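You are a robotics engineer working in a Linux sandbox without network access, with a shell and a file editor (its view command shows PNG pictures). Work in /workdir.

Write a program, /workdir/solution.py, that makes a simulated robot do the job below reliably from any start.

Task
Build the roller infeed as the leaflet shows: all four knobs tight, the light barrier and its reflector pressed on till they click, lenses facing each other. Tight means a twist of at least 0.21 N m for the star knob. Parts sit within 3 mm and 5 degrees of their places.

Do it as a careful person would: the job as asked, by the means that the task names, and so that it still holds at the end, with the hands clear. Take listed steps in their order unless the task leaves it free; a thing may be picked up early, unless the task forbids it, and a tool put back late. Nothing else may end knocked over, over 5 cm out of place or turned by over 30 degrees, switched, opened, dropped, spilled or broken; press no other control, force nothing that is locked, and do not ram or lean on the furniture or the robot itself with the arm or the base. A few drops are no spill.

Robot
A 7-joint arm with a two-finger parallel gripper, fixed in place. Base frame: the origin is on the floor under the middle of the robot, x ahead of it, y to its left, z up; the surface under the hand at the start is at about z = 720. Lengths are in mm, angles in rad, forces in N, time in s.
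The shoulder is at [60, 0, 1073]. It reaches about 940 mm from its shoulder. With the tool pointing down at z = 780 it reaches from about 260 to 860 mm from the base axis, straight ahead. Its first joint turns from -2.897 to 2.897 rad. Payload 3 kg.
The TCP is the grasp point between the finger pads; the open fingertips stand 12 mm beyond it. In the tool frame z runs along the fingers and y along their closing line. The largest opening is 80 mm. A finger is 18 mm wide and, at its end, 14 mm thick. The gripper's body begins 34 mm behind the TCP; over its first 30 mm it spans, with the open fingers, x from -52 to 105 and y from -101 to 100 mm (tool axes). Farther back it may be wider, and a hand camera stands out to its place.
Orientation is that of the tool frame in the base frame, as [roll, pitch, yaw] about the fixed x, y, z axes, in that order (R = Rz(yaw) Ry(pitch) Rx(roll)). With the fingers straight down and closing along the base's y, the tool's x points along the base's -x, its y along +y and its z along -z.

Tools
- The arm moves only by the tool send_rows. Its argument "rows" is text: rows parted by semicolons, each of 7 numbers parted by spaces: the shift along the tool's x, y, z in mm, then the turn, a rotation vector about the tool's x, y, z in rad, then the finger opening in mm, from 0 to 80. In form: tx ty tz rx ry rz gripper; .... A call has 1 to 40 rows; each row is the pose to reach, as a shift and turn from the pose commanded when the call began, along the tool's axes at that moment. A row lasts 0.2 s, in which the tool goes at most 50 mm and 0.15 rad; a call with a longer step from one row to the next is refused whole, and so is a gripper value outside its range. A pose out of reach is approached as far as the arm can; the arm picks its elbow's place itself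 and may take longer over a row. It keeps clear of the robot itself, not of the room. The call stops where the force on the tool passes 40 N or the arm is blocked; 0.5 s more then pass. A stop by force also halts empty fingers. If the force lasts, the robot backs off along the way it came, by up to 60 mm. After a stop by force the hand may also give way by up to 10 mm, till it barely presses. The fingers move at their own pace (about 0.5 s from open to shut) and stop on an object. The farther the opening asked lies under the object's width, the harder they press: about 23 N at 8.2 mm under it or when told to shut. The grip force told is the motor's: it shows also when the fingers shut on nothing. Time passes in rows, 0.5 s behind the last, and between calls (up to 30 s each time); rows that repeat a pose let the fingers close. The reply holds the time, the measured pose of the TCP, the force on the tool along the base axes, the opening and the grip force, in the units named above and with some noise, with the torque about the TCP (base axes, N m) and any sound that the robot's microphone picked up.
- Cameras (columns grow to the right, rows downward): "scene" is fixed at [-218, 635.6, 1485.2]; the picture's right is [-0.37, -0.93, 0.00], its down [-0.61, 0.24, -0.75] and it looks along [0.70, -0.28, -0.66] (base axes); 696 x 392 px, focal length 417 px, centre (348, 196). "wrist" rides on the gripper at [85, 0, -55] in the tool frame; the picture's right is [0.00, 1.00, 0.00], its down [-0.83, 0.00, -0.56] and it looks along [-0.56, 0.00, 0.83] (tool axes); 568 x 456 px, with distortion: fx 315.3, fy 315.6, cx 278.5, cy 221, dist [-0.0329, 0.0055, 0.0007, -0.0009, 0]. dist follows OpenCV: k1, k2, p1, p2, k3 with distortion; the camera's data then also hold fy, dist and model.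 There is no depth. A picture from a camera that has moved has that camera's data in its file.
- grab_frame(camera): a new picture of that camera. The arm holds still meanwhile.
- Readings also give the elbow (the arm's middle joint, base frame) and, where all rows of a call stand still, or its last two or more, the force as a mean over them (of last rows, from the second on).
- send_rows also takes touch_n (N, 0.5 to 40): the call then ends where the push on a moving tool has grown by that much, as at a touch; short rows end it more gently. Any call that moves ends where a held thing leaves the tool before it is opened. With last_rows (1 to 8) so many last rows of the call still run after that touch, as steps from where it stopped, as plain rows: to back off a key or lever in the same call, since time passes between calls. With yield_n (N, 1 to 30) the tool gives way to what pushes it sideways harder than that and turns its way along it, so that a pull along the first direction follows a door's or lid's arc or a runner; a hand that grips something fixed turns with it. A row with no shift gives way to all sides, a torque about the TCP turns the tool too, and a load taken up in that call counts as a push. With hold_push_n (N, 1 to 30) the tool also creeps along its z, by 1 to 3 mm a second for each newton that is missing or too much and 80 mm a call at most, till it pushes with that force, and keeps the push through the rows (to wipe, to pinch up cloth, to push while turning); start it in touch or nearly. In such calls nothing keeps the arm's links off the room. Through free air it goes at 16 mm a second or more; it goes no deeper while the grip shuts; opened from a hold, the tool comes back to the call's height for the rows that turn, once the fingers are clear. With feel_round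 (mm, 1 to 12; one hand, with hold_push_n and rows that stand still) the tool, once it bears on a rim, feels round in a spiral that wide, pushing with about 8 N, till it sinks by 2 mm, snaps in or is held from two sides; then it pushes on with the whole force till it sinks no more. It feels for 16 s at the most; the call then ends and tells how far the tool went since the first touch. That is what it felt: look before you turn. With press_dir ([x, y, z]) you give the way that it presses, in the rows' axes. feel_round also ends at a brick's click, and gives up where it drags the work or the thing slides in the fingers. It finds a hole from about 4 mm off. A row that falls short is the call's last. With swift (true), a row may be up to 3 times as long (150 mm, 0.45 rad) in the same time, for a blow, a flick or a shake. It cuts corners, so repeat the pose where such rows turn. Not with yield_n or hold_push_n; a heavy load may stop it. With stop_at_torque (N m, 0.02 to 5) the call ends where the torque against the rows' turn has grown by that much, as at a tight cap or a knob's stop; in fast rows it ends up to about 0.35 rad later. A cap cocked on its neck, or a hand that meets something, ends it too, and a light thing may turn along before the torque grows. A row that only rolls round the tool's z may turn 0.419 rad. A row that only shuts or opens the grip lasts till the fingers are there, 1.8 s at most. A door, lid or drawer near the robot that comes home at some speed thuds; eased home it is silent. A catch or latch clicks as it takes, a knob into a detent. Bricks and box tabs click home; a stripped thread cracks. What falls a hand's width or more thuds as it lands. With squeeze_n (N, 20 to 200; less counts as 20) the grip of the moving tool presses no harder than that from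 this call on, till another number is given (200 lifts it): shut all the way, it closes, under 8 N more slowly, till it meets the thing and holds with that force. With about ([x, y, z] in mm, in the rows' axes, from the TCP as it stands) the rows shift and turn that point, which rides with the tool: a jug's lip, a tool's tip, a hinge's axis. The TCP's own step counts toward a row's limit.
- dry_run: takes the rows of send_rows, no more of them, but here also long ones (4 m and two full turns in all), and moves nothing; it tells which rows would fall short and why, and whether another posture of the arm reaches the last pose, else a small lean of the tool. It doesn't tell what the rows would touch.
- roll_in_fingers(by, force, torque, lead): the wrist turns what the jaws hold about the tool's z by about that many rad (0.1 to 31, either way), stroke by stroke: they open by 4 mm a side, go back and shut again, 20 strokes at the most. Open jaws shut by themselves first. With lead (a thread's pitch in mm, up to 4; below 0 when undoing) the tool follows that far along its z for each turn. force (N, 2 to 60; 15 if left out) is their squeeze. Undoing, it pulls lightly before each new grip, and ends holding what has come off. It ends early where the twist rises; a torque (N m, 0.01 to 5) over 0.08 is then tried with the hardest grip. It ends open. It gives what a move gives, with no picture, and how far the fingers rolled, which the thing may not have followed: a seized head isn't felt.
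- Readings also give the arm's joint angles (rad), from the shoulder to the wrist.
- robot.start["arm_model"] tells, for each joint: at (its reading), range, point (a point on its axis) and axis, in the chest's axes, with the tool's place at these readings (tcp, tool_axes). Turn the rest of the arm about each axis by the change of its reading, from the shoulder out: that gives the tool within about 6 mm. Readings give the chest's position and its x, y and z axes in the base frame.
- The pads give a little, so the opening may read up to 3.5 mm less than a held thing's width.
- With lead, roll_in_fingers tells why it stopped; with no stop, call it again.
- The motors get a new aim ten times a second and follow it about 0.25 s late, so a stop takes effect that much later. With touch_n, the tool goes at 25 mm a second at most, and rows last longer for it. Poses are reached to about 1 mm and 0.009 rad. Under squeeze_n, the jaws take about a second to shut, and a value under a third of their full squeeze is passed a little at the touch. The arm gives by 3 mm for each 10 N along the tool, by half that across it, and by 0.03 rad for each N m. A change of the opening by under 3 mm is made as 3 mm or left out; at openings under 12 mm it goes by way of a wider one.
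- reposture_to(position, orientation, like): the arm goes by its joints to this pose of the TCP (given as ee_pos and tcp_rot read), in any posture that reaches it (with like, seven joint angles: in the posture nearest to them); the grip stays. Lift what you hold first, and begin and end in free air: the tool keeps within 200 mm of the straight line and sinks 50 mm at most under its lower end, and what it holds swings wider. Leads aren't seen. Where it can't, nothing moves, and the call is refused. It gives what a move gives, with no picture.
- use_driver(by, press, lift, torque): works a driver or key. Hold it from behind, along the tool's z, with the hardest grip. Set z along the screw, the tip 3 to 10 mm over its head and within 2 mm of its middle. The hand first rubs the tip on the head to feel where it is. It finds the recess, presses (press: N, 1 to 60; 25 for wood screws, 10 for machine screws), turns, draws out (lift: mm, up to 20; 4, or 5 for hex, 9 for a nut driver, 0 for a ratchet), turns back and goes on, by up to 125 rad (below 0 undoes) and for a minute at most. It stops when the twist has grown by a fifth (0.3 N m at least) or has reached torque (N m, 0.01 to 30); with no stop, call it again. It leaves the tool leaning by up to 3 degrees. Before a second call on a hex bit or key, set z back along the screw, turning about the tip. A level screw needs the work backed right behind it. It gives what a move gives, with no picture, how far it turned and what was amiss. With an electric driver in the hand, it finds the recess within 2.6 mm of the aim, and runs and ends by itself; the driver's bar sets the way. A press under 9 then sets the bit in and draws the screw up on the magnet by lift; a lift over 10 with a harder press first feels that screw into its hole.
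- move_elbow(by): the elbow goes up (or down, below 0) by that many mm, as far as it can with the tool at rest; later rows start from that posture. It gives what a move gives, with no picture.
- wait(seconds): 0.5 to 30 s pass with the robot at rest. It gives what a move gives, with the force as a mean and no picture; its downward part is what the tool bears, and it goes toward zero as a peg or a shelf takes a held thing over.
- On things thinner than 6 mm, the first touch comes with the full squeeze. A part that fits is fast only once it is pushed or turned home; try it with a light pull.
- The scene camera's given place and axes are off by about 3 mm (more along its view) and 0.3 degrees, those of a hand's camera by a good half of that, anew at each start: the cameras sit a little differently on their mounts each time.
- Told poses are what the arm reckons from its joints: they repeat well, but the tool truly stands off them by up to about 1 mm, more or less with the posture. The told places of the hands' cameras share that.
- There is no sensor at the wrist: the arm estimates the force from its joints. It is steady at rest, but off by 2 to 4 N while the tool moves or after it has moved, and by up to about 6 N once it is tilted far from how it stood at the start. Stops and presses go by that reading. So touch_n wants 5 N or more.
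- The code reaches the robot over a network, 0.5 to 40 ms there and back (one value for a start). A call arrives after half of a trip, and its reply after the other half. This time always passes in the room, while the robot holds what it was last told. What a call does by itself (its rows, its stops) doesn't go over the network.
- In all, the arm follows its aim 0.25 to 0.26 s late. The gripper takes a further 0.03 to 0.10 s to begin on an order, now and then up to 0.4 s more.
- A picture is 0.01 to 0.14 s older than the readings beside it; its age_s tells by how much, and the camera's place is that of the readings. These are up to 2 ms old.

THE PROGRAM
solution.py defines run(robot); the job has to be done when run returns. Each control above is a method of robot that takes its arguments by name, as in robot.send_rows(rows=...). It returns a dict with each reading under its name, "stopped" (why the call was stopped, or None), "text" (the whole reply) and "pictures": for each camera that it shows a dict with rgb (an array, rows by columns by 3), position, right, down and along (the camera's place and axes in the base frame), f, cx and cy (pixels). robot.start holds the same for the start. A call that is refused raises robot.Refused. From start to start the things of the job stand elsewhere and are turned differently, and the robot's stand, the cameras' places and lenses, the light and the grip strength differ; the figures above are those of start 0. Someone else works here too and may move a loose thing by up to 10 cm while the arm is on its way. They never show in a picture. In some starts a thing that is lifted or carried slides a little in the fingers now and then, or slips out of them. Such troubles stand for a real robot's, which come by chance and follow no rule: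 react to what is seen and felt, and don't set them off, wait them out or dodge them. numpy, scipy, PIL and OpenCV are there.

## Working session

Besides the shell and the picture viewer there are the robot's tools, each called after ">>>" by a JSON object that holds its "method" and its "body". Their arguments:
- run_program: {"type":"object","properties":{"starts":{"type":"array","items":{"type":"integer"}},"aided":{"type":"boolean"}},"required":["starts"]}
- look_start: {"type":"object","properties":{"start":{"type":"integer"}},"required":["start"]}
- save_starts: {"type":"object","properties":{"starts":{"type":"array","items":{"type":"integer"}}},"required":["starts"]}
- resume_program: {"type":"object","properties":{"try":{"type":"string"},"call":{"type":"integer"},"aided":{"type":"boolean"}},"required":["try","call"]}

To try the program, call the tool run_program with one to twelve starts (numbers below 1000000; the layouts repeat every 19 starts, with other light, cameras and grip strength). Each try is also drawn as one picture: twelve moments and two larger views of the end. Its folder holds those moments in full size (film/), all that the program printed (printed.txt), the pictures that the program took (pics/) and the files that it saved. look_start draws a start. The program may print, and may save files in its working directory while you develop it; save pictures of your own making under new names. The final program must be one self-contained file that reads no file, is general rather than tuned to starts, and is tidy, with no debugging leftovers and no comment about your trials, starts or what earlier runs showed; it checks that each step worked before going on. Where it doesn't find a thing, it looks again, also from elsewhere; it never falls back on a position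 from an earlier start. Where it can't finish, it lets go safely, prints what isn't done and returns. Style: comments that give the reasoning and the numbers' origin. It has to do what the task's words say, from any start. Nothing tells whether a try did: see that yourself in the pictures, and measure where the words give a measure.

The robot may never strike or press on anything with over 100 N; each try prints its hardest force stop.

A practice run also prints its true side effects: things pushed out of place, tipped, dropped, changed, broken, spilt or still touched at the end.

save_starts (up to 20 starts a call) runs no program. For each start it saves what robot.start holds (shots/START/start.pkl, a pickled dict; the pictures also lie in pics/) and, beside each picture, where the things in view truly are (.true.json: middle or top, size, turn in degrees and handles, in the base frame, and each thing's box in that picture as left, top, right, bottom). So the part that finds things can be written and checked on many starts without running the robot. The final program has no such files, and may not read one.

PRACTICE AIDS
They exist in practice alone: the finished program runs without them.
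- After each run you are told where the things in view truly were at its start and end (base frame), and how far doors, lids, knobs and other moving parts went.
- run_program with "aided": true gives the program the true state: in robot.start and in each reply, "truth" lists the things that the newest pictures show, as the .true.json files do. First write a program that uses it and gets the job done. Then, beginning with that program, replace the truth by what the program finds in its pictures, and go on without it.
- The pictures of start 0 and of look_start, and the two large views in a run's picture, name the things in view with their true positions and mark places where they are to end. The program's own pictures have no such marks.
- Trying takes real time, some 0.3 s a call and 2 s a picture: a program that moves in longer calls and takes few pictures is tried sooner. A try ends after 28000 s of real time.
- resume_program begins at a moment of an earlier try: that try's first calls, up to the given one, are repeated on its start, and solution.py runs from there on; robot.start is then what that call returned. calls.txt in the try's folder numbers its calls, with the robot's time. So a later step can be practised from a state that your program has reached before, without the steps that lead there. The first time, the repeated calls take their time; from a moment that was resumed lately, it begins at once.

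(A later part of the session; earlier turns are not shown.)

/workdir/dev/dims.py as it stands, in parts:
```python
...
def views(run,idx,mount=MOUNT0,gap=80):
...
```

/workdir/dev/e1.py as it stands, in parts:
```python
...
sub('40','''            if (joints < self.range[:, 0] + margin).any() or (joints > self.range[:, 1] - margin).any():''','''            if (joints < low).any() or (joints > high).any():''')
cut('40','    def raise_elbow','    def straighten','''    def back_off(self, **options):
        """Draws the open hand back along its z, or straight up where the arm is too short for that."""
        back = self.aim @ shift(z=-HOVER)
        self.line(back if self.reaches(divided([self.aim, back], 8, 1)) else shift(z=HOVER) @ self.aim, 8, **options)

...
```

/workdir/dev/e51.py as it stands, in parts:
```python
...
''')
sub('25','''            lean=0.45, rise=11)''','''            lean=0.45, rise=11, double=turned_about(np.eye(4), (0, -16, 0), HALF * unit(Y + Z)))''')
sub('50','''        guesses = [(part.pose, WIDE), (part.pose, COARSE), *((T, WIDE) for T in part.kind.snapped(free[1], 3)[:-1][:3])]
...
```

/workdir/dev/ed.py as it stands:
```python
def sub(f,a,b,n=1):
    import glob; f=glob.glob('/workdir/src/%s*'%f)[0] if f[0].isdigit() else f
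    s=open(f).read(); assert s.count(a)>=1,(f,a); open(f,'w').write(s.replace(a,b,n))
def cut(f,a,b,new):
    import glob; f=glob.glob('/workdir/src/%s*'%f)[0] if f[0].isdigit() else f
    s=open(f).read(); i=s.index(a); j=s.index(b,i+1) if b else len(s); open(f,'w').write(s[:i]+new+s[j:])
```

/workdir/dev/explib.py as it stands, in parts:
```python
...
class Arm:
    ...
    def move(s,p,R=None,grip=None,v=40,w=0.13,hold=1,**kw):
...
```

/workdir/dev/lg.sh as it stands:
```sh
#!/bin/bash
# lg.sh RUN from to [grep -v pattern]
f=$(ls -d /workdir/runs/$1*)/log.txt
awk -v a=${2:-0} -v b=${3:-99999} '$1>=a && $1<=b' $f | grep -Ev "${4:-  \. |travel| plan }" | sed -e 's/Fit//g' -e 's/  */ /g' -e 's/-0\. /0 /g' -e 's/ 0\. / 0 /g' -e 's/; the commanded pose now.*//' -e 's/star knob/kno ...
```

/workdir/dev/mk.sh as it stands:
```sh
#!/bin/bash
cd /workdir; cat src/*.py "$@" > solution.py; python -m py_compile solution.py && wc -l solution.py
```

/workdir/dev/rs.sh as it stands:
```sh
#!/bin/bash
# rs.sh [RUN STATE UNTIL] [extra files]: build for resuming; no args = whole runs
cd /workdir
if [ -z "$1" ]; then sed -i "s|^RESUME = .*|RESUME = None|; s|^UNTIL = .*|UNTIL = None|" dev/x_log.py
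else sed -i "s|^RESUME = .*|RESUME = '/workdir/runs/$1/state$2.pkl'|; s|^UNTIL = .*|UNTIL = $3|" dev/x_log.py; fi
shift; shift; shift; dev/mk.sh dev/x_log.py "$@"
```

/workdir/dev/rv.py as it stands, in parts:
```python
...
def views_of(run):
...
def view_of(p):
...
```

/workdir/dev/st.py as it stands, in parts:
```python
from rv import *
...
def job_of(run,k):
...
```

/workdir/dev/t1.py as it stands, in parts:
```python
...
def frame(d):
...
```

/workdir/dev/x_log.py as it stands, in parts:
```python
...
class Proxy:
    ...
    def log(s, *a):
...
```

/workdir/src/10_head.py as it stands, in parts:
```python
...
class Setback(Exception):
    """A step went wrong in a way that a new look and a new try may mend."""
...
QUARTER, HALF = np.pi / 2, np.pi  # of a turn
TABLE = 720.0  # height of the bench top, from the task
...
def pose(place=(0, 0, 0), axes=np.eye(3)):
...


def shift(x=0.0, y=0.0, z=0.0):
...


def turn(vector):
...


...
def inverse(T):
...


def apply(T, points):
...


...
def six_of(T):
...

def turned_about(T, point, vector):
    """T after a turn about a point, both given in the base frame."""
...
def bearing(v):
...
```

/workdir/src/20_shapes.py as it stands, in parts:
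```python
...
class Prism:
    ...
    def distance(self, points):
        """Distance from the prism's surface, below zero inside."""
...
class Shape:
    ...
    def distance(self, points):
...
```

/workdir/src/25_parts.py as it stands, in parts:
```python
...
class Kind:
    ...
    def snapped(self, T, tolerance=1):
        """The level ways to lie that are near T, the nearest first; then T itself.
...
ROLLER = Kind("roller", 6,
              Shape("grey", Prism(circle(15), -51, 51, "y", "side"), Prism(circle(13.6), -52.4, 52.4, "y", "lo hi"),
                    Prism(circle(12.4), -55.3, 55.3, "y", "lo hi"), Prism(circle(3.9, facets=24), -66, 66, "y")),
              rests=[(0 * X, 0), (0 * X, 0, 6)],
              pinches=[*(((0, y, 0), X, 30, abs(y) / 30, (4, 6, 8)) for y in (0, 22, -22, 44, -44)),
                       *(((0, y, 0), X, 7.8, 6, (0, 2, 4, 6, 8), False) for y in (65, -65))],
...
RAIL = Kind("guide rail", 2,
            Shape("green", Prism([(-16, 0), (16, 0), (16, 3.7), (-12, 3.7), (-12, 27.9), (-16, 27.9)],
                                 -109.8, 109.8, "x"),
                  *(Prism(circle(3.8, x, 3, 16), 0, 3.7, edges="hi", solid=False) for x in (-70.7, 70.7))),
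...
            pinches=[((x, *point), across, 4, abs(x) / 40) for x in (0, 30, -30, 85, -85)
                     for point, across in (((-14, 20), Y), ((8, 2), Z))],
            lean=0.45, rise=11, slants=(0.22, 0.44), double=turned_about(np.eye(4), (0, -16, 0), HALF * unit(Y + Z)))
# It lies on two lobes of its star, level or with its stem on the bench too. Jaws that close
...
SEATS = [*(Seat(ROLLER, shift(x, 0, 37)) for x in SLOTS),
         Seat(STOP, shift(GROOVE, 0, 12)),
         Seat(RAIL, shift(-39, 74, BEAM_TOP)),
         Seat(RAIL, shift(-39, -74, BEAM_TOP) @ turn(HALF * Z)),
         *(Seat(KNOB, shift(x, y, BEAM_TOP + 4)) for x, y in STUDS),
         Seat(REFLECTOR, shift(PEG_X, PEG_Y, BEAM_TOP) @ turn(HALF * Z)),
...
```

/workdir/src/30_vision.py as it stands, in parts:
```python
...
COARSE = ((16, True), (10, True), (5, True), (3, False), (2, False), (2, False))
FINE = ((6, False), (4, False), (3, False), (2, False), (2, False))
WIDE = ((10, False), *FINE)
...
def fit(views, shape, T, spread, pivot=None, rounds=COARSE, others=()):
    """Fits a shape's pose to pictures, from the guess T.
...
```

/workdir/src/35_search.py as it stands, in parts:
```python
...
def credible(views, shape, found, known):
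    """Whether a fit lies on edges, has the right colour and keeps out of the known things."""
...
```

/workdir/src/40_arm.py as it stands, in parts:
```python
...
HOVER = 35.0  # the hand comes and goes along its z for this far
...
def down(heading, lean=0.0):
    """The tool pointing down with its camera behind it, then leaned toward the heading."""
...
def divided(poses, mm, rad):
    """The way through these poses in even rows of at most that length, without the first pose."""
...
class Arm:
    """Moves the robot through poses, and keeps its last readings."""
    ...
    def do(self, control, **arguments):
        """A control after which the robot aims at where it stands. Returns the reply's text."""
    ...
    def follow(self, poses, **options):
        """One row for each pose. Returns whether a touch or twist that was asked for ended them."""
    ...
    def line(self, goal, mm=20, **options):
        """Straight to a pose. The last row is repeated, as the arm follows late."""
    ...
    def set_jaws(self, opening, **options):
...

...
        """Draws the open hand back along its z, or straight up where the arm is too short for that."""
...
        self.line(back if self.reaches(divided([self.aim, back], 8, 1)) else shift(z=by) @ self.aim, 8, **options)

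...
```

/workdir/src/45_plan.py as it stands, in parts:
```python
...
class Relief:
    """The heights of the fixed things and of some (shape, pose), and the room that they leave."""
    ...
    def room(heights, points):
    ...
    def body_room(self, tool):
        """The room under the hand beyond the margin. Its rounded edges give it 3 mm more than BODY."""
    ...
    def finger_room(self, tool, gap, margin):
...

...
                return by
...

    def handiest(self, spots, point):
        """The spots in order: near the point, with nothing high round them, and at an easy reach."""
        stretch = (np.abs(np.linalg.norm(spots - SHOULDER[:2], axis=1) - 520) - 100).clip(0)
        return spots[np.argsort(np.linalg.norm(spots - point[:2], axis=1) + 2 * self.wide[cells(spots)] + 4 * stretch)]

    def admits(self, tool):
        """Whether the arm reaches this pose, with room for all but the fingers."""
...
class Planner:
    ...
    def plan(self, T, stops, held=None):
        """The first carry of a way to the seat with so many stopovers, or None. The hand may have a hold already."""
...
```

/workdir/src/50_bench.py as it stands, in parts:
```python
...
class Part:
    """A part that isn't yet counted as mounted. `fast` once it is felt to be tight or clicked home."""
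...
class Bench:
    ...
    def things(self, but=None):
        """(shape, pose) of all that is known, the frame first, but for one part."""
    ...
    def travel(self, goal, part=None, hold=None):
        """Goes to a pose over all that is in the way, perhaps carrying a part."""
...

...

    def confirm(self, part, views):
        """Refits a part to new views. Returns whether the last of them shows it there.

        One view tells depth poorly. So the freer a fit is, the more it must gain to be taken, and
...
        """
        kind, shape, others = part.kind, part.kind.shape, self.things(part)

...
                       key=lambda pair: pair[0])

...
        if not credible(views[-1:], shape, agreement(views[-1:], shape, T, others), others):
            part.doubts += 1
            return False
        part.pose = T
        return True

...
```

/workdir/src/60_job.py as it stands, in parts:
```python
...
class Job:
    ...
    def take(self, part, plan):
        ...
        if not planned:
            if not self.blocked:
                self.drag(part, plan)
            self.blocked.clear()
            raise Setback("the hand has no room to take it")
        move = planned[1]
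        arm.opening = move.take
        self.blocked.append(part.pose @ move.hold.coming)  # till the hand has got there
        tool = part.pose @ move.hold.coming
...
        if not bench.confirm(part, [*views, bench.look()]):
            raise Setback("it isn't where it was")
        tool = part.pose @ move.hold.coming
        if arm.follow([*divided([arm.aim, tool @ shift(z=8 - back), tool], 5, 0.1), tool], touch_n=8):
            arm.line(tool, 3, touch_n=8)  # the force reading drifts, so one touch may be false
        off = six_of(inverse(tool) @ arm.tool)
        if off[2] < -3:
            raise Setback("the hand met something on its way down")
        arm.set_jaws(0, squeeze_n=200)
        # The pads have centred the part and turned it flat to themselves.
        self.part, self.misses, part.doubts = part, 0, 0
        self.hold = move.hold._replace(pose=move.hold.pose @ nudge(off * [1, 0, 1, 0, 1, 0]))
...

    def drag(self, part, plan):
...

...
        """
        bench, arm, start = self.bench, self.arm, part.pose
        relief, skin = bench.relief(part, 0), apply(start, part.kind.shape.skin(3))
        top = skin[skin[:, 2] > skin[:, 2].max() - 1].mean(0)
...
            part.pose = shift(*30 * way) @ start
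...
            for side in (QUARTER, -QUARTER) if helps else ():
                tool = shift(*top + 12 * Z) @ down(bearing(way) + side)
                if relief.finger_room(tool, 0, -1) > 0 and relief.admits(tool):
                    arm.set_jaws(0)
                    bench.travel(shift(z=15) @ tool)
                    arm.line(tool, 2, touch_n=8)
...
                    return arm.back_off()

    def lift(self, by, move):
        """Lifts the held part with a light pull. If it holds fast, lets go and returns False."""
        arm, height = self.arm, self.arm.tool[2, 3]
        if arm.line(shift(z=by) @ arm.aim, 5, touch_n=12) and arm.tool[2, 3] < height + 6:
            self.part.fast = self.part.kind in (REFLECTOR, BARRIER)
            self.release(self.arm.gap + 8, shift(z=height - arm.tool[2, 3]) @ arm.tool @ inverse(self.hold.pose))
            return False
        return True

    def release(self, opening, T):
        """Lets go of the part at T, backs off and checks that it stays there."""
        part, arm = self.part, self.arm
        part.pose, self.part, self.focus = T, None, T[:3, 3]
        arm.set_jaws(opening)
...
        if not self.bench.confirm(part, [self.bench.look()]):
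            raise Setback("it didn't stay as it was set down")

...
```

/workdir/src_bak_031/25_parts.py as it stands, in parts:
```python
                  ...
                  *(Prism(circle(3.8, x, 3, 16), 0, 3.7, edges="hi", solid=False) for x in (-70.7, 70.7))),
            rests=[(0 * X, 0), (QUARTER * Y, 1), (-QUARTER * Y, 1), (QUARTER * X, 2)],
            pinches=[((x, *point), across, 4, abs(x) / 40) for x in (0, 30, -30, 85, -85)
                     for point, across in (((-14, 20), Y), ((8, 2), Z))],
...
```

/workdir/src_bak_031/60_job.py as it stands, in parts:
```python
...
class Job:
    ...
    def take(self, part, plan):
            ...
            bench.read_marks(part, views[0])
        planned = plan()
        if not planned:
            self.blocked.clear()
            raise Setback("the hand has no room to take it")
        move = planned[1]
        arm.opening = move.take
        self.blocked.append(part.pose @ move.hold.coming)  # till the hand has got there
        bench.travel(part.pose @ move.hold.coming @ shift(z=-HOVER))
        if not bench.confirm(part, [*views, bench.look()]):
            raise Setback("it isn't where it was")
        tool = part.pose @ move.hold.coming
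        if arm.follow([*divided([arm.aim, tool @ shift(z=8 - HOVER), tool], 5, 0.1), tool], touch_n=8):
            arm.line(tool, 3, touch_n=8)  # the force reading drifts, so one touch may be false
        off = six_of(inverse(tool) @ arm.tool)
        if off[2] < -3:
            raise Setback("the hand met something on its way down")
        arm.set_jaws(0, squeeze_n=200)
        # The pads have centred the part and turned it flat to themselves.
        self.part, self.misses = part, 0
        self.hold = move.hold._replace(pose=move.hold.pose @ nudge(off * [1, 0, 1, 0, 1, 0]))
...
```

```bash
cd /workdir/dev && cat > e52.py <<'EOF'
from ed import *
cut('50','''        One view tells depth poorly. So the freer''','''        if not credible(views[-1:]''','''        One view tells depth poorly. So the freer a fit is, the more it must gain to be taken, and
        one that isn't borne by anything comes last.
        """
        kind, shape, others = part.kind, part.kind.shape, self.things(part)

        def best(guesses, spread, handicap):
            fits = [fit(views, shape, T, spread, rounds=rounds, others=others) for T, rounds in guesses]
            return max(((f.share - handicap - 0.2 * (not self.bears(shape, f.pose, others)), f.pose) for f in fits),
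                       key=lambda pair: pair[0])

        guesses = [(part.pose, WIDE), (part.pose, COARSE)]
        doubles = [] if kind.double is None else [part.pose @ kind.double]
        free = best(guesses + [(T, WIDE) for T in doubles], (8, 8, 4, 0.05, 0.05, 0.3), 0.09)
        guesses += [(T, WIDE) for U in (free[1], *doubles) for T in kind.snapped(U, 3)[:-1][:3]]
        flat = best(guesses, (8, 8, 0.02, 0.0003, 0.0003, 0.3), 0.03)
        kept = best([(part.pose, FINE[1:])], (1, 1, 0.02, 0.0003, 0.0003, 0.03), 0)
        _, T = max(kept, flat, free, key=lambda pair: pair[0])
''')
sub('50','''    def confirm(self, part, views):''','''    def bears(self, shape, T, others):
        """Whether a shape at T rests on something, rather than sinking into the bench or hanging in the air."""
        points = apply(T, shape.skin(6))
        return points[:, 2].min() > TABLE - 2 and (
            Relief.room(self.fixed, points) < 3
            or any(other.distance(apply(inverse(U), points)).min() < 4 for other, U in others))

    def confirm(self, part, views):''')
sub('25','''            rests=[(0 * X, 0), (QUARTER * Y, 1), (-QUARTER * Y, 1), (QUARTER * X, 2)],
''','''            rests=[(0 * X, 0), (QUARTER * X, np.inf)],  # from its flange it can only be tipped over
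''')
sub('25','''            lean=0.45, rise=11, double=''','''            lean=0.45, rise=11, slants=(0.22, 0.44), double=''')
# standoff
sub('45','''    def handiest(self''','''    def standoff(self, tool, gap):
        """How far back along its z the hand must be to go straight up or down past all things."""
        for by in HOVER + np.arange(0, 80, 10):
            back = tool @ shift(z=-by)
            if self.finger_room(back, gap, 5) > 0 and self.body_room(back) > 0:
                return by
        return HOVER

    def handiest(self''')
sub('40','''    def back_off(self, **options):''','''    def back_off(self, by=HOVER, **options):''')
sub('40','''        back = self.aim @ shift(z=-HOVER)
''','''        back = self.aim @ shift(z=-by)
''')
sub('40','else shift(z=HOVER) @ self.aim, 8','else shift(z=by) @ self.aim, 8')
sub('60','''        bench.travel(part.pose @ move.hold.coming @ shift(z=-HOVER))
''','''        tool = part.pose @ move.hold.coming
        back = bench.relief(margin=4).standoff(tool, move.take)
        bench.travel(tool @ shift(z=-back))
''')
sub('60','tool @ shift(z=8 - HOVER), tool]','tool @ shift(z=8 - back), tool]')
sub('60','''        arm.set_jaws(opening)
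        arm.back_off()
        if not self.bench.confirm''','''        arm.set_jaws(opening)
        arm.back_off(self.bench.relief(margin=4).standoff(arm.aim, opening))
        if not self.bench.confirm''')
cut('60','    def drag(self, part, plan):','    def lift(self, by, move):','''    def drag(self, part, plan):
        """Draws a part's top aside under the shut fingertips, toward where there is a plan for it.

        That frees it from what it lies against, or tips a rail from its flange onto its base.
        """
        bench, arm, start = self.bench, self.arm, part.pose
        relief, skin = bench.relief(part, 0), apply(start, part.kind.shape.skin(3))
        top = skin[skin[:, 2] > skin[:, 2].max() - 1].mean(0)
        heading = bearing(start[:3, np.abs(start[2, :3]).argmin()])
        for way in [turn(Z * (heading + k * QUARTER))[:3, 0] for k in range(4)]:
            part.pose = shift(*30 * way) @ start
            if part.kind is RAIL and way @ start[:3, 2] < -0.9:
                part.pose = start @ RAIL.double @ turn(HALF * Z) @ shift(y=32)
                part.pose = RAIL.snapped(turned_about(start, apply(start, [0, -16, 0]), QUARTER * np.cross(Z, way)))[0]
            helps = plan() and (part.kind is not ROLLER or abs(way @ start[:3, 1]) < 0.5)
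            part.pose = start
            for side in (QUARTER, -QUARTER) if helps else ():
                tool = shift(*top + 12 * Z) @ down(bearing(way) + side)
                if relief.finger_room(tool, 0, -1) > 0 and relief.admits(tool):
                    arm.set_jaws(0)
                    bench.travel(shift(z=15) @ tool)
                    arm.line(tool, 2, touch_n=8)
                    arm.follow([*[arm.aim] * 5, *divided([arm.aim, shift(*28 * way) @ arm.aim], 2, 1)], hold_push_n=10)
                    return arm.back_off()

'''.replace('''                part.pose = start @ RAIL.double @ turn(HALF * Z) @ shift(y=32)
''',''))
EOF
python e52.py && ./rs.sh 031_start97 08 9 && cat > t46.py <<'EOF'
from st import *
# the rail on its flange, and the leaning rail, refitted offline
A=views_of('034_start97'); j=job_of('031_start97',8); b=j.bench
for ns in ([207],[207,209],[266],[269,271,273],[276]):
    p=A[ns[0]]; b.loose=[Part(NAMES[n],T) for n,T in p['loose']]; part=[q for q in b.loose if q.kind is RAIL][0]
    t=time.time(); m0=part.middle; ok=b.confirm(part,[view_of(A[n]) for n in ns]); print(ns,m0,ok,part.middle,part.pose[2,:3],'%.1fs'%(time.time()-t)); t=time.time()
    r=j.plan([part],SEATS[8]); print('   ',r and (r[1].seated,six_of(r[1].hold.coming),r[1].take),'%.1fs'%(time.time()-t))
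EOF
python t46.py
```

```text
2188 solution.py
[207] [178.41 380.96 736.  ] True [178.26 381.18 736.  ] [ 0.  1. -0.] 0.6s
    None 1.0s
[207, 209] [178.41 380.96 736.  ] True [177.64 381.15 735.99] [ 0.  1. -0.] 0.9s
    None 0.4s
[266] [353.44 359.56 762.99] True [351.53 358.86 762.99] [-0.34 -0.54 -0.77] 0.6s
    None 0.5s
[269, 271, 273] [351.53 358.86 762.99] True [353.68 358.85 763.52] [ 0.33 -0.75 -0.57] 1.3s
    None 0.5s
[276] [352.98 359.13 762.99] True [351.32 358.64 762.99] [-0.34 -0.54 -0.77] 0.6s
    None 0.4s
```

>>> {"method": "resume_program", "body": {"try": "031_start97", "call": 379, "aided": true}}

```text
start 97: the program ran to its end; ended at 768 s after 46 calls; force stops 0; side effects: none; picture: runs/035_start97/film.png
truly, at the start (base frame, mm): roller frame middle [472.0, 436.0, 748.0], turned 133.0 degrees; roller middle [105.0, 411.0, 735.0], turned -132.0 degrees; roller middle [169.0, 525.0, 741.0], turned 40.0 degrees; roller middle [207.0, 557.0, 741.0], turned 40.0 degrees; roller middle [246.0, 589.0, 741.0], turned 40.0 degrees; roller middle [284.0, 621.0, 741.0], turned 40.0 degrees; roller middle [423.0, 748.0, 735.0], turned 36.0 degrees; guide rail middle [377.0, 345.0, 734.0], turned -47.0 degrees; guide rail middle [270.0, 299.0, 734.0], turned 121.0 degrees; end stop middle [706.0, 292.0, 753.0], turned -49.0 degrees; star knob middle [771.0, 232.0, 735.0], turned 26.0 degrees; star knob middle [564.0, 135.0, 735.0], turned 87.0 degrees; star knob middle [679.0, 112.0, 735.0], turned 0.0 degrees; star knob middle [424.0, 182.0, 735.0], turned -93.0 degrees; light barrier middle [699.0, 367.0, 730.0], turned 69.0 degrees; reflector middle [745.0, 166.0, 728.0], turned 38.0 degrees
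truly, at the end (base frame, mm): roller frame middle [472.0, 436.0, 748.0], turned 133.0 degrees; roller middle [402.0, 511.0, 757.0], turned 133.0 degrees; roller middle [467.0, 442.0, 757.0], turned -47.0 degrees; roller middle [498.0, 406.0, 757.0], turned -47.0 degrees; roller middle [530.0, 372.0, 757.0], turned -47.0 degrees; roller middle [563.0, 338.0, 757.0], turned -47.0 degrees; roller middle [434.0, 476.0, 757.0], turned -47.0 degrees; guide rail middle [553.0, 457.0, 780.0], turned -47.0 degrees; guide rail middle [445.0, 356.0, 780.0], turned 133.0 degrees; end stop middle [376.0, 539.0, 765.0], turned -47.0 degrees; star knob middle [771.0, 232.0, 735.0], turned 26.0 degrees; star knob middle [564.0, 135.0, 735.0], turned 87.0 degrees; star knob middle [679.0, 112.0, 735.0], turned 0.0 degrees; star knob middle [424.0, 182.0, 735.0], turned -93.0 degrees; light barrier middle [699.0, 367.0, 730.0], turned 69.0 degrees; reflector middle [745.0, 166.0, 728.0], turned 38.0 degrees
guide rail: it isn't where it was
guide rail: the hand has no room to take it
Not mounted: star knob, star knob, star knob, star knob, reflector, light barrier.
calls 239 real 58 sim 768 {'send': 30, 'grab': 7, 'repo': 1}
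```

```bash
cd /workdir && W=170 dev/lg.sh 035_start97 190 260 "travel|review|find_miss|plan|search" | grep -v "confirm \[\(knob\|light\|refl\|roller\|end\)" | grep "confirm\|lift\|hold_p\|lower" | cut -c1-170 | head -20
```

```text
197 confirm [guide rail@[377.1 346. 734.6] [v197]] -> False [(0.00/388) (0.00/387)]x9 moved [0. 0 0. 0 0. 0.] truth off [-67.9 -10. -45.4] yaw 133.0 tilt 0
205 confirm [guide rail@[377.1 346. 734.6] [v200 v203 v205]] -> False [(0.00/865) (0.00/340)]x9 moved [0. 0 0. 0 0. 0.] truth off [-67.9 -10. -45.4] yaw 133.0 tilt 0
207 confirm [guide rail@[178.4 381.3 736. ] [v207]] -> True [(0.91/387) (0.91/388)]x9 moved [ 0.04 -0.01 0.19 0 0. 0 ] truth off [-0.6 1.3 0 ] yaw 174.0 tilt 90
211 . send 20 {'hold_push_n': 10} [174.0, 341.4, 751.2] F [-2.0, 0.5, 1.8] Tz -0.23 gap 0.0 q3 -0.00 stops so far: 2, the hardest at 40 N
222 confirm [guide rail@[178.4 381.3 736. ] [v217 v219 v222]] -> False [(0.55/851) (0.53/339)]x9 moved [0. 0 0. 0 0. 0.] truth off [ 2.4 30.3 2. ] yaw 174.0 tilt 0
224 confirm [guide rail@[175.1 351. 734. ] [v224]] -> True [(0.86/410) (0.83/414)]x9 moved [ 0.14 0.12 0 0. 0 0 ] truth off [-0.9 0 0 ] yaw 174.0 tilt 0
226 confirm [guide rail@[175. 350.9 734. ] [v224 v226]] -> True [(0.84/744) (0.87/334)]x9 moved [ 0.08 0.12 0 0 0 0 ] truth off [-1. -0.1 0 ] yaw 174.0 tilt 0
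229 lift [14 Move(hold [ 0 -14. 20. 0 3.14 0 ] w4 take 20 leave 20 goal [552.17 457.93 765.94 0 0 -0.82] lean 0 SEAT)] -> True 
235 lower [[553.56 457.87 765.81 0 0 -0.83] 0]  off [ 0.52 -0.12 0.3 0 0 0 ]
238 confirm [guide rail@[553.9 456.9 779.8] [v238]] -> True [(0.97/331) (0.96/327)]x7 moved [ 0.89 -0.53 0 0. 0 0. ] truth off [ 0.9 -0.1 -0.2] yaw -47.0 tilt 0
```

```bash
cd /workdir/dev && cat > x_drop.py <<'EOF'


# ---- development: let go of parts at random, to exercise the recovery ----
DROP = {'roller': 0.3, 'end stop': 0.6, 'guide rail': 0.5, 'star knob': 0.2, 'reflector': 0.25, 'light barrier': 0.25}
plain_travel, plain_follow, DS = Bench.travel, Arm.follow, dict(at=None, rng=None, done=collections.Counter())
def travel_(self, goal, part=None, hold=None):
    if DS['rng'] is None: DS['rng'] = np.random.default_rng(int(abs(self.frame[0, 3]) * 1e4) if self.frame is not None else 0) if self.frame is not None and self.mounted is not None and self.loose else None
    k = len(self.mounted)
    if part is not None and DS['rng'].random() < DROP[part.kind.name] and not DS['done'][k]:
        DS['at'] = DS['rng'].random(); DS['done'][k] += 1; DS['part'] = part
    try: plain_travel(self, goal, part, hold)
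    finally: DS['at'] = None
def follow_(self, poses, **o):
    if DS['at'] is None: return plain_follow(self, poses, **o)
    k = max(int(DS['at'] * (len(poses) - 2)), 1); DS['at'] = None; g = self.gap
    if k > 30: plain_follow(self, poses[:k - 10]); poses = poses[k - 10:]; k = 10
    rows = ";".join(" ".join(f"{n:.4f}" for n in (*six_of(inverse(self.aim) @ T), 0 if i < k else min(g + 20, 80))) for i, T in enumerate(poses[:k + 3]))
    self.do(self.robot.send_rows, rows=rows); self.robot.log('DROPPED', DS['part'].kind.name, self.tool[:3, 3].round())
    plain_follow(self, [shift(z=z) @ self.aim for z in (0, 0, 0)]) if False else None
    self.opening = min(g + 20, 80); self.gap = 0.0
    raise Setback('dropped for the test')
Bench.travel, Arm.follow = travel_, follow_
EOF
cd .. && sed -i "s|^RESUME = .*|RESUME = None|; s|^UNTIL = .*|UNTIL = None|" dev/x_log.py && dev/mk.sh dev/x_drop.py dev/x_log.py
```

```text
2210 solution.py
```

>>> {"method": "run_program", "body": {"starts": [100,101,102,103,104,105,106,107], "aided": true}}

```text
start 100: the program ran to its end; ended at 2124 s after 1053 calls; force stops 0; side effects: none; picture: runs/036_start100/film.png
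truly, at the start (base frame, mm): roller frame middle [451.0, 391.0, 748.0], turned -52.0 degrees; roller middle [71.0, 411.0, 735.0], turned 40.0 degrees; roller middle [153.0, 498.0, 741.0], turned 42.0 degrees; roller middle [190.0, 532.0, 741.0], turned 42.0 degrees; roller middle [227.0, 565.0, 741.0], turned 42.0 degrees; roller middle [264.0, 599.0, 741.0], turned 42.0 degrees; roller middle [350.0, 687.0, 738.0], turned -24.0 degrees; guide rail middle [304.0, 329.0, 734.0], turned -44.0 degrees; guide rail middle [254.0, 267.0, 734.0], turned 147.0 degrees; end stop middle [738.0, 260.0, 753.0], turned 27.0 degrees; star knob middle [472.0, 97.0, 735.0], turned 17.0 degrees; star knob middle [668.0, 65.0, 735.0], turned 27.0 degrees; star knob middle [418.0, 185.0, 735.0], turned 137.0 degrees; star knob middle [548.0, -16.0, 735.0], turned 44.0 degrees; light barrier middle [630.0, 247.0, 730.0], turned 77.0 degrees; reflector middle [586.0, 96.0, 728.0], turned -132.0 degrees
truly, at the end (base frame, mm): roller frame middle [451.0, 390.0, 748.0], turned -52.0 degrees; roller middle [514.0, 310.0, 757.0], turned 129.0 degrees; roller middle [484.0, 348.0, 757.0], turned -52.0 degrees; roller middle [426.0, 422.0, 757.0], turned -52.0 degrees; roller middle [398.0, 458.0, 757.0], turned -52.0 degrees; roller middle [368.0, 495.0, 757.0], turned -52.0 degrees; roller middle [455.0, 385.0, 757.0], turned 128.0 degrees; guide rail middle [484.0, 468.0, 780.0], turned -52.0 degrees; guide rail middle [368.0, 376.0, 780.0], turned 128.0 degrees; end stop middle [538.0, 280.0, 765.0], turned -52.0 degrees; star knob middle [530.0, 413.0, 791.0], turned -128.0 degrees; star knob middle [410.0, 317.0, 791.0], turned -91.0 degrees; star knob middle [442.0, 523.0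, 791.0], turned -149.0 degrees; star knob middle [321.0, 429.0, 791.0], turned 143.0 degrees; light barrier middle [462.0, 249.0, 787.0], turned -52.0 degrees; reflector middle [586.0, 347.0, 787.0], turned -52.0 degrees
roller: dropped for the test
roller: dropped for the test
roller: dropped for the test
guide rail: dropped for the test
star knob: dropped for the test
star knob: dropped for the test
reflector: dropped for the test
reflector: the part slipped out of the fingers
reflector: it isn't where it was
light barrier: the part slipped out of the fingers
light barrier: dropped for the test
The roller infeed is built.
calls 1053 real 1662 sim 2124 {'grab': 140, 'send': 914, 'repo': 14}

start 101: the program ran to its end; ended at 1747 s after 827 calls; force stops 0; side effects: none; picture: runs/036_start101/film.png
truly, at the start (base frame, mm): roller frame middle [483.0, 378.0, 748.0], turned -45.0 degrees; roller middle [155.0, 449.0, 741.0], turned 42.0 degrees; roller middle [180.0, 339.0, 735.0], turned -132.0 degrees; roller middle [230.0, 516.0, 741.0], turned 42.0 degrees; roller middle [267.0, 549.0, 741.0], turned 42.0 degrees; roller middle [304.0, 583.0, 741.0], turned 42.0 degrees; roller middle [341.0, 616.0, 741.0], turned 42.0 degrees; guide rail middle [377.0, 296.0, 734.0], turned -44.0 degrees; guide rail middle [373.0, 214.0, 734.0], turned 134.0 degrees; end stop middle [844.0, 336.0, 753.0], turned 173.0 degrees; star knob middle [634.0, 54.0, 735.0], turned -108.0 degrees; star knob middle [552.0, 143.0, 735.0], turned 113.0 degrees; star knob middle [320.0, 177.0, 735.0], turned -62.0 degrees; star knob middle [660.0, -80.0, 735.0], turned 132.0 degrees; light barrier middle [618.0, 180.0, 730.0], turned 151.0 degrees; reflector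 middle [729.0, 103.0, 728.0], turned 148.0 degrees
truly, at the end (base frame, mm): roller frame middle [482.0, 382.0, 748.0], turned -45.0 degrees; roller middle [554.0, 309.0, 757.0], turned -45.0 degrees; roller middle [520.0, 342.0, 757.0], turned 135.0 degrees; roller middle [488.0, 376.0, 757.0], turned -45.0 degrees; roller middle [421.0, 443.0, 757.0], turned -45.0 degrees; roller middle [388.0, 476.0, 757.0], turned -45.0 degrees; roller middle [455.0, 410.0, 757.0], turned -45.0 degrees; guide rail middle [507.0, 462.0, 780.0], turned -45.0 degrees; guide rail middle [403.0, 357.0, 780.0], turned 135.0 degrees; end stop middle [581.0, 281.0, 765.0], turned 135.0 degrees; star knob middle [558.0, 413.0, 791.0], turned -129.0 degrees; star knob middle [449.0, 304.0, 791.0], turned -132.0 degrees; star knob middle [459.0, 513.0, 791.0], turned -152.0 degrees; star knob middle [349.0, 405.0, 791.0], turned -151.0 degrees; light barrier middle [509.0, 242.0, 787.0], turned -45.0 degrees; reflector middle [621.0, 354.0, 787.0], turned -45.0 degrees
guide rail: dropped for the test
star knob: dropped for the test
star knob: dropped for the test
reflector: dropped for the test
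light barrier: dropped for the test
light barrier: it has turned in the fingers
The roller infeed is built.
calls 827 real 1438 sim 1747 {'grab': 105, 'send': 880, 'repo': 8}

start 102: the program ran to its end; ended at 2230 s after 771 calls; force stops 0; side effects: none; picture: runs/036_start102/film.png
truly, at the start (base frame, mm): roller frame middle [587.0, 396.0, 748.0], turned -49.0 degrees; roller middle [226.0, 401.0, 741.0], turned 48.0 degrees; roller middle [259.0, 438.0, 741.0], turned 48.0 degrees; roller middle [293.0, 475.0, 741.0], turned 48.0 degrees; roller middle [326.0, 512.0, 741.0], turned 48.0 degrees; roller middle [360.0, 549.0, 741.0], turned 48.0 degrees; roller middle [499.0, 700.0, 735.0], turned 154.0 degrees; guide rail middle [461.0, 302.0, 734.0], turned -51.0 degrees; guide rail middle [425.0, 225.0, 734.0], turned 132.0 degrees; end stop middle [662.0, 121.0, 753.0], turned 166.0 degrees; star knob middle [572.0, 195.0, 735.0], turned -61.0 degrees; star knob middle [761.0, 11.0, 735.0], turned -63.0 degrees; star knob middle [842.0, 88.0, 735.0], turned -146.0 degrees; star knob middle [838.0, 217.0, 735.0], turned -19.0 degrees; light barrier middle [770.0, 243.0, 730.0], turned -55.0 degrees; reflector middle [676.0, 28.0, 728.0], turned -30.0 degrees
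truly, at the end (base frame, mm): roller frame middle [587.0, 396.0, 748.0], turned -49.0 degrees; roller middle [592.0, 390.0, 757.0], turned -49.0 degrees; roller middle [623.0, 354.0, 757.0], turned -49.0 degrees; roller middle [534.0, 431.0, 778.0], turned 126.0 degrees; roller middle [531.0, 461.0, 757.0], turned 131.0 degrees; roller middle [502.0, 497.0, 757.0], turned -49.0 degrees; roller middle [562.0, 425.0, 757.0], turned 131.0 degrees; guide rail middle [461.0, 302.0, 734.0], turned -51.0 degrees; guide rail middle [425.0, 225.0, 734.0], turned 132.0 degrees; end stop middle [662.0, 121.0, 753.0], turned 166.0 degrees; star knob middle [572.0, 195.0, 735.0], turned -61.0 degrees; star knob middle [761.0, 11.0, 735.0], turned -63.0 degrees; star knob middle [842.0, 88.0, 735.0], turned -146.0 degrees; star knob middle [838.0, 217.0, 735.0], turned -19.0 degrees; light barrier middle [770.0, 243.0, 730.0], turned -55.0 degrees; reflector middle [676.0, 28.0, 728.0], turned -30.0 degrees
roller: dropped for the test
roller: the hand met something on its way down
roller: the hand met something on its way down
roller: dropped for the test
roller: dropped for the test
roller: none is to be seen
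roller: none is to be seen
roller: none is to be seen
roller: none is to be seen
roller: the hand has no room to take it
roller: none is to be seen
roller: none is to be seen
roller: none is to be seen
roller: none is to be seen
roller: none is to be seen
roller: none is to be seen
roller: none is to be seen
roller: none is to be seen
roller: none is to be seen
roller: none is to be seen
roller: it isn't where it was
Stopped: no try with the roller worked.
Not mounted: roller, end stop, guide rail, guide rail, star knob, star knob, star knob, star knob, reflector, light barrier.
calls 771 real 3663 sim 2230 {'grab': 162, 'send': 447, 'repo': 23}

start 103: the program ran to its end; ended at 2049 s after 960 calls; force stops 0; side effects: none; picture: runs/036_start103/film.png
truly, at the start (base frame, mm): roller frame middle [291.0, -472.0, 748.0], turned -141.0 degrees; roller middle [274.0, -122.0, 739.0], turned -59.0 degrees; roller middle [380.0, -109.0, 741.0], turned -51.0 degrees; roller middle [411.0, -148.0, 741.0], turned -51.0 degrees; roller middle [442.0, -187.0, 741.0], turned -51.0 degrees; roller middle [473.0, -227.0, 741.0], turned -51.0 degrees; roller middle [582.0, -310.0, 735.0], turned 160.0 degrees; guide rail middle [218.0, -324.0, 734.0], turned -139.0 degrees; guide rail middle [141.0, -294.0, 734.0], turned -145.0 degrees; end stop middle [-17.0, -612.0, 753.0], turned -156.0 degrees; star knob middle [42.0, -559.0, 735.0], turned -18.0 degrees; star knob middle [112.0, -441.0, 735.0], turned 138.0 degrees; star knob middle [-6.0, -466.0, 735.0], turned -46.0 degrees; star knob middle [47.0, -742.0, 735.0], turned -55.0 degrees; light barrier middle [-63.0, -512.0, 730.0], turned -39.0 degrees; reflector middle [120.0, -602.0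, 728.0], turned 22.0 degrees
truly, at the end (base frame, mm): roller frame middle [290.0, -471.0, 748.0], turned -141.0 degrees; roller middle [247.0, -505.0, 757.0], turned -141.0 degrees; roller middle [211.0, -534.0, 757.0], turned -141.0 degrees; roller middle [284.0, -475.0, 757.0], turned -141.0 degrees; roller middle [357.0, -417.0, 757.0], turned -141.0 degrees; roller middle [393.0, -387.0, 757.0], turned -141.0 degrees; roller middle [321.0, -446.0, 757.0], turned -141.0 degrees; guide rail middle [367.0, -504.0, 780.0], turned -141.0 degrees; guide rail middle [274.0, -389.0, 780.0], turned 39.0 degrees; end stop middle [180.0, -560.0, 765.0], turned -141.0 degrees; star knob middle [216.0, -430.0, 791.0], turned 153.0 degrees; star knob middle [313.0, -549.0, 791.0], turned 119.0 degrees; star knob middle [326.0, -342.0, 791.0], turned 171.0 degrees; star knob middle [423.0, -461.0, 791.0], turned 135.0 degrees; light barrier middle [149.0, -483.0, 787.0], turned -141.0 degrees; reflector middle [247.0, -606.0, 787.0], turned -141.0 degrees
roller: dropped for the test
roller: dropped for the test
end stop: dropped for the test
end stop: it isn't where it was
guide rail: dropped for the test
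guide rail: dropped for the test
guide rail: it isn't where it was
star knob: dropped for the test
star knob: dropped for the test
light barrier: dropped for the test
The roller infeed is built.
calls 960 real 2339 sim 2049 {'grab': 140, 'send': 909, 'repo': 11}

start 104: the program ran to its end; ended at 2037 s after 951 calls; force stops 0; side effects: none; picture: runs/036_start104/film.png
truly, at the start (base frame, mm): roller frame middle [304.0, -553.0, 748.0], turned -135.0 degrees; roller middle [304.0, -194.0, 741.0], turned -40.0 degrees; roller middle [342.0, -226.0, 741.0], turned -40.0 degrees; roller middle [381.0, -258.0, 741.0], turned -40.0 degrees; roller middle [419.0, -290.0, 741.0], turned -40.0 degrees; roller middle [458.0, -322.0, 741.0], turned -40.0 degrees; roller middle [496.0, -353.0, 741.0], turned -40.0 degrees; guide rail middle [183.0, -416.0, 734.0], turned -139.0 degrees; guide rail middle [140.0, -347.0, 734.0], turned 52.0 degrees; end stop middle [159.0, -837.0, 753.0], turned 41.0 degrees; star knob middle [-20.0, -691.0, 735.0], turned 57.0 degrees; star knob middle [-93.0, -682.0, 735.0], turned -161.0 degrees; star knob middle [86.0, -546.0, 735.0], turned 34.0 degrees; star knob middle [-169.0, -703.0, 735.0], turned 85.0 degrees; light barrier middle [52.0, -660.0, 730.0], turned -53.0 degrees; reflector middle [41.0, -745.0, 728.0], turned 106.0 degrees
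truly, at the end (base frame, mm): roller frame middle [305.0, -553.0, 748.0], turned -135.0 degrees; roller middle [232.0, -625.0, 757.0], turned -135.0 degrees; roller middle [266.0, -591.0, 757.0], turned -135.0 degrees; roller middle [299.0, -558.0, 757.0], turned -135.0 degrees; roller middle [333.0, -525.0, 757.0], turned -135.0 degrees; roller middle [367.0, -492.0, 757.0], turned -135.0 degrees; roller middle [400.0, -459.0, 757.0], turned -135.0 degrees; guide rail middle [385.0, -577.0, 780.0], turned -135.0 degrees; guide rail middle [281.0, -473.0, 780.0], turned 45.0 degrees; end stop middle [204.0, -651.0, 765.0], turned 45.0 degrees; star knob middle [228.0, -519.0, 792.0], turned 78.0 degrees; star knob middle [336.0, -630.0, 791.0], turned -132.0 degrees; star knob middle [436.0, -530.0, 791.0], turned 168.0 degrees; star knob middle [329.0, -420.0, 791.0], turned 59.0 degrees; light barrier middle [165.0, -580.0, 787.0], turned -135.0 degrees; reflector middle [277.0, -692.0, 787.0], turned -135.0 degrees
roller: dropped for the test
end stop: dropped for the test
guide rail: the part slipped out of the fingers
guide rail: dropped for the test
star knob: dropped for the test
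star knob: dropped for the test
star knob: the hand has no room to take it
star knob: it has turned in the fingers
star knob: the hand has no room to take it
star knob: the hand met something on its way down
reflector: dropped for the test
The roller infeed is built.
calls 951 real 1706 sim 2036 {'grab': 122, 'send': 946, 'repo': 12}

start 105: the program ran to its end; ended at 2385 s after 1055 calls; force stops 0; side effects: none; picture: runs/036_start105/film.png
truly, at the start (base frame, mm): roller frame middle [522.0, 370.0, 748.0], turned 124.0 degrees; roller middle [183.0, 463.0, 741.0], turned 51.0 degrees; roller middle [215.0, 502.0, 741.0], turned 51.0 degrees; roller middle [246.0, 541.0, 741.0], turned 51.0 degrees; roller middle [277.0, 580.0, 741.0], turned 51.0 degrees; roller middle [309.0, 619.0, 741.0], turned 51.0 degrees; roller middle [340.0, 658.0, 741.0], turned 51.0 degrees; guide rail middle [344.0, 326.0, 734.0], turned 131.0 degrees; guide rail middle [312.0, 242.0, 734.0], turned -51.0 degrees; end stop middle [808.0, 169.0, 753.0], turned -67.0 degrees; star knob middle [451.0, 99.0, 735.0], turned 115.0 degrees; star knob middle [627.0, -14.0, 735.0], turned 136.0 degrees; star knob middle [740.0, 284.0, 735.0], turned -106.0 degrees; star knob middle [494.0, 159.0, 735.0], turned -89.0 degrees; light barrier middle [691.0, 112.0, 730.0], turned -131.0 degrees; reflector middle [570.0, 90.0, 728.0], turned 41.0 degrees
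truly, at the end (base frame, mm): roller frame middle [522.0, 370.0, 748.0], turned 124.0 degrees; roller middle [491.0, 416.0, 757.0], turned 125.0 degrees; roller middle [545.0, 338.0, 757.0], turned -56.0 degrees; roller middle [598.0, 260.0, 757.0], turned -56.0 degrees; roller middle [571.0, 299.0, 757.0], turned 124.0 degrees; roller middle [465.0, 455.0, 757.0], turned 125.0 degrees; roller middle [518.0, 377.0, 757.0], turned -56.0 degrees; guide rail middle [484.0, 296.0, 780.0], turned 124.0 degrees; guide rail middle [606.0, 380.0, 780.0], turned -56.0 degrees; end stop middle [442.0, 486.0, 765.0], turned -56.0 degrees; star knob middle [451.0, 99.0, 735.0], turned 115.0 degrees; star knob middle [627.0, -14.0, 735.0], turned 136.0 degrees; star knob middle [740.0, 284.0, 735.0], turned -106.0 degrees; star knob middle [494.0, 159.0, 735.0], turned -89.0 degrees; light barrier middle [691.0, 112.0, 730.0], turned -131.0 degrees; reflector middle [570.0, 90.0, 728.0], turned 41.0 degrees
roller: dropped for the test
roller: dropped for the test
roller: dropped for the test
roller: dropped for the test
roller: none is to be seen
roller: none is to be seen
roller: none is to be seen
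roller: none is to be seen
roller: dropped for the test
roller: none is to be seen
roller: it isn't where it was
roller: none is to be seen
end stop: dropped for the test
guide rail: dropped for the test
guide rail: the part slipped out of the fingers
guide rail: it isn't where it was
guide rail: none is to be seen
guide rail: none is to be seen
guide rail: none is to be seen
guide rail: none is to be seen
guide rail: none is to be seen
guide rail: none is to be seen
guide rail: none is to be seen
guide rail: none is to be seen
guide rail: none is to be seen
guide rail: none is to be seen
guide rail: none is to be seen
guide rail: none is to be seen
Stopped: no try with the guide rail worked.
Not mounted: guide rail, star knob, star knob, star knob, star knob, reflector, light barrier.
calls 1055 real 2498 sim 2385 {'grab': 244, 'send': 543, 'repo': 26}

start 106: the program ran to its end; ended at 2591 s after 1207 calls; force stops 0; side effects: none; picture: runs/036_start106/film.png
truly, at the start (base frame, mm): roller frame middle [551.0, 421.0, 748.0], turned -49.0 degrees; roller middle [184.0, 452.0, 741.0], turned 36.0 degrees; roller middle [224.0, 482.0, 741.0], turned 36.0 degrees; roller middle [264.0, 512.0, 741.0], turned 36.0 degrees; roller middle [304.0, 541.0, 741.0], turned 36.0 degrees; roller middle [345.0, 571.0, 741.0], turned 36.0 degrees; roller middle [473.0, 703.0, 735.0], turned -113.0 degrees; guide rail middle [424.0, 323.0, 734.0], turned -41.0 degrees; guide rail middle [377.0, 274.0, 734.0], turned 142.0 degrees; end stop middle [744.0, 21.0, 753.0], turned 152.0 degrees; star knob middle [472.0, 157.0, 735.0], turned 51.0 degrees; star knob middle [808.0, 188.0, 735.0], turned 47.0 degrees; star knob middle [560.0, 155.0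, 735.0], turned 165.0 degrees; star knob middle [553.0, 37.0, 735.0], turned 167.0 degrees; light barrier middle [745.0, 313.0, 730.0], turned -4.0 degrees; reflector middle [613.0, 108.0, 728.0], turned 59.0 degrees
truly, at the end (base frame, mm): roller frame middle [550.0, 420.0, 748.0], turned -48.0 degrees; roller middle [619.0, 344.0, 757.0], turned -48.0 degrees; roller middle [587.0, 380.0, 757.0], turned -48.0 degrees; roller middle [556.0, 415.0, 757.0], turned 132.0 degrees; roller middle [494.0, 486.0, 757.0], turned 131.0 degrees; roller middle [462.0, 520.0, 757.0], turned -48.0 degrees; roller middle [524.0, 450.0, 757.0], turned -49.0 degrees; guide rail middle [581.0, 498.0, 780.0], turned -48.0 degrees; guide rail middle [469.0, 401.0, 780.0], turned 132.0 degrees; end stop middle [644.0, 314.0, 765.0], turned 132.0 degrees; star knob middle [420.0, 450.0, 791.0], turned -80.0 degrees; star knob middle [660.0, 368.0, 780.0], turned 35.0 degrees; star knob middle [534.0, 553.0, 791.0], turned 172.0 degrees; star knob middle [628.0, 447.0, 791.0], turned -165.0 degrees; light barrier middle [745.0, 313.0, 730.0], turned -4.0 degrees; reflector middle [613.0, 108.0, 728.0], turned 59.0 degrees
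roller: dropped for the test
roller: the arm doesn't reach along that way
roller: dropped for the test
end stop: dropped for the test
guide rail: dropped for the test
star knob: dropped for the test
star knob: none is to be seen
star knob: none is to be seen
star knob: none is to be seen
star knob: none is to be seen
star knob: none is to be seen
star knob: none is to be seen
star knob: none is to be seen
star knob: none is to be seen
star knob: none is to be seen
star knob: none is to be seen
star knob: none is to be seen
star knob: none is to be seen
star knob: none is to be seen
star knob: none is to be seen
star knob: none is to be seen
star knob: none is to be seen
Stopped: no try with the star knob worked.
Not mounted: star knob, reflector, light barrier.
calls 1207 real 2348 sim 2591 {'grab': 207, 'send': 887, 'repo': 30}

start 107: the program ran to its end; ended at 2721 s after 1247 calls; force stops 0; side effects: none; picture: runs/036_start107/film.png
truly, at the start (base frame, mm): roller frame middle [554.0, 433.0, 748.0], turned -42.0 degrees; roller middle [217.0, 448.0, 741.0], turned 46.0 degrees; roller middle [252.0, 484.0, 741.0], turned 46.0 degrees; roller middle [287.0, 520.0, 741.0], turned 46.0 degrees; roller middle [322.0, 555.0, 741.0], turned 46.0 degrees; roller middle [357.0, 591.0, 741.0], turned 46.0 degrees; roller middle [392.0, 627.0, 741.0], turned 46.0 degrees; guide rail middle [474.0, 267.0, 734.0], turned -48.0 degrees; guide rail middle [346.0, 266.0, 734.0], turned 137.0 degrees; end stop middle [791.0, 186.0, 753.0], turned -144.0 degrees; star knob middle [590.0, 115.0, 735.0], turned 23.0 degrees; star knob middle [602.0, 46.0, 735.0], turned -139.0 degrees; star knob middle [633.0, 205.0, 735.0], turned -64.0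 degrees; star knob middle [717.0, 304.0, 735.0], turned 32.0 degrees; light barrier middle [688.0, 245.0, 730.0], turned 16.0 degrees; reflector middle [700.0, 137.0, 728.0], turned 144.0 degrees
truly, at the end (base frame, mm): roller frame middle [554.0, 433.0, 748.0], turned -42.0 degrees; roller middle [630.0, 364.0, 757.0], turned -42.0 degrees; roller middle [595.0, 397.0, 757.0], turned -42.0 degrees; roller middle [560.0, 428.0, 757.0], turned -42.0 degrees; roller middle [525.0, 460.0, 757.0], turned -42.0 degrees; roller middle [455.0, 522.0, 757.0], turned -42.0 degrees; roller middle [490.0, 490.0, 757.0], turned -42.0 degrees; guide rail middle [575.0, 515.0, 780.0], turned -42.0 degrees; guide rail middle [476.0, 405.0, 780.0], turned 138.0 degrees; end stop middle [659.0, 338.0, 765.0], turned -42.0 degrees; star knob middle [421.0, 448.0, 791.0], turned -117.0 degrees; star knob middle [523.0, 563.0, 791.0], turned -153.0 degrees; star knob middle [629.0, 468.0, 791.0], turned -129.0 degrees; star knob middle [623.0, 382.0, 775.0], turned 91.0 degrees; light barrier middle [610.0, 161.0, 730.0], turned 18.0 degrees; reflector middle [700.0, 137.0, 728.0], turned 144.0 degrees
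roller: dropped for the test
end stop: dropped for the test
star knob: dropped for the test
star knob: dropped for the test
star knob: none is to be seen
star knob: none is to be seen
star knob: none is to be seen
star knob: none is to be seen
star knob: none is to be seen
star knob: none is to be seen
star knob: none is to be seen
star knob: none is to be seen
star knob: none is to be seen
star knob: none is to be seen
star knob: none is to be seen
star knob: none is to be seen
star knob: none is to be seen
star knob: none is to be seen
star knob: none is to be seen
star knob: none is to be seen
Stopped: no try with the star knob worked.
Not mounted: star knob, reflector, light barrier.
calls 1247 real 2504 sim 2721 {'grab': 213, 'send': 918, 'repo': 26}
```

```bash
cd /workdir && for r in 102 105 106 107; do echo == $r; grep "DROPPED\|find_missing" runs/036_start$r/log.txt | grep -v "> True" | awk '/DROPPED/{printf "\n%s %s %s %s %s %s:", $1,$5,$6,$7,$8,$9; next}{printf " %s",$1}' | cut -c1-200; echo; done
```

```text
== 102

77 roller [472. 484. 820.] :
148 roller [503. 448. 826.] :
200 roller [543. 365. 835.] : 210 210 233 240 240 266 266 289 296 296 303 303 324 331 331 338 338 359 366 366 373 384 384 407 414 414 423 423 446 453 453 460 460 481 488 488 495 495 516 523 523 530 53

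== 105

60 roller [504. 386. 811.] :
95 roller [435. 477. 806.] :
147 roller [486. 459. 821.] : 157
182 roller [491. 416. 809.] : 192 192 214 220 220 244 244 266 272 272 279 279 301 307 307 314 314 336 342 342 349 349 371 377
385 roller [464. 455. 809.] : 395 395 417 423 423 430 441 441 464 471 471 478 478 500 506
532 end stop [766. 239. 813.]:
585 guide rail [382. 319. 842.]: 637 637 660 667 667 674 674 695 702 702 709 709 730 737 737 744 744 765 772 772 779 779 800 807 807 814 814 835 842 842 849 849 872 879 879 886 886 907 914 914 921 921

== 106

77 roller [402. 521. 816.] :
146 roller [387. 492. 815.] :
216 end stop [645. 315. 845.]:
269 guide rail [437. 349. 805.]:
418 star knob [631. 449. 850.]: 427 427 450 457 457 662 662 685 692 692 699 699 720 727 727 736 736 759 766 766 773 773 794 801 801 809 809 831 838 838 847 847 870 877 877 884 884 905 912 912 919 919 

== 107

78 roller [463. 537. 823.] :
181 end stop [735. 261. 828.]:
392 star knob [639. 436. 849.]: 401 401 424 431 431
561 star knob [654. 135. 778.]: 571 571 592 599 599 714 714 737 744 744 751 751 772 779 779 786 786 807 814 814 823 823 846 853 853 860 860 881 888 888 895 895 916 923 923 930 930 951 958 958 965 965 
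```

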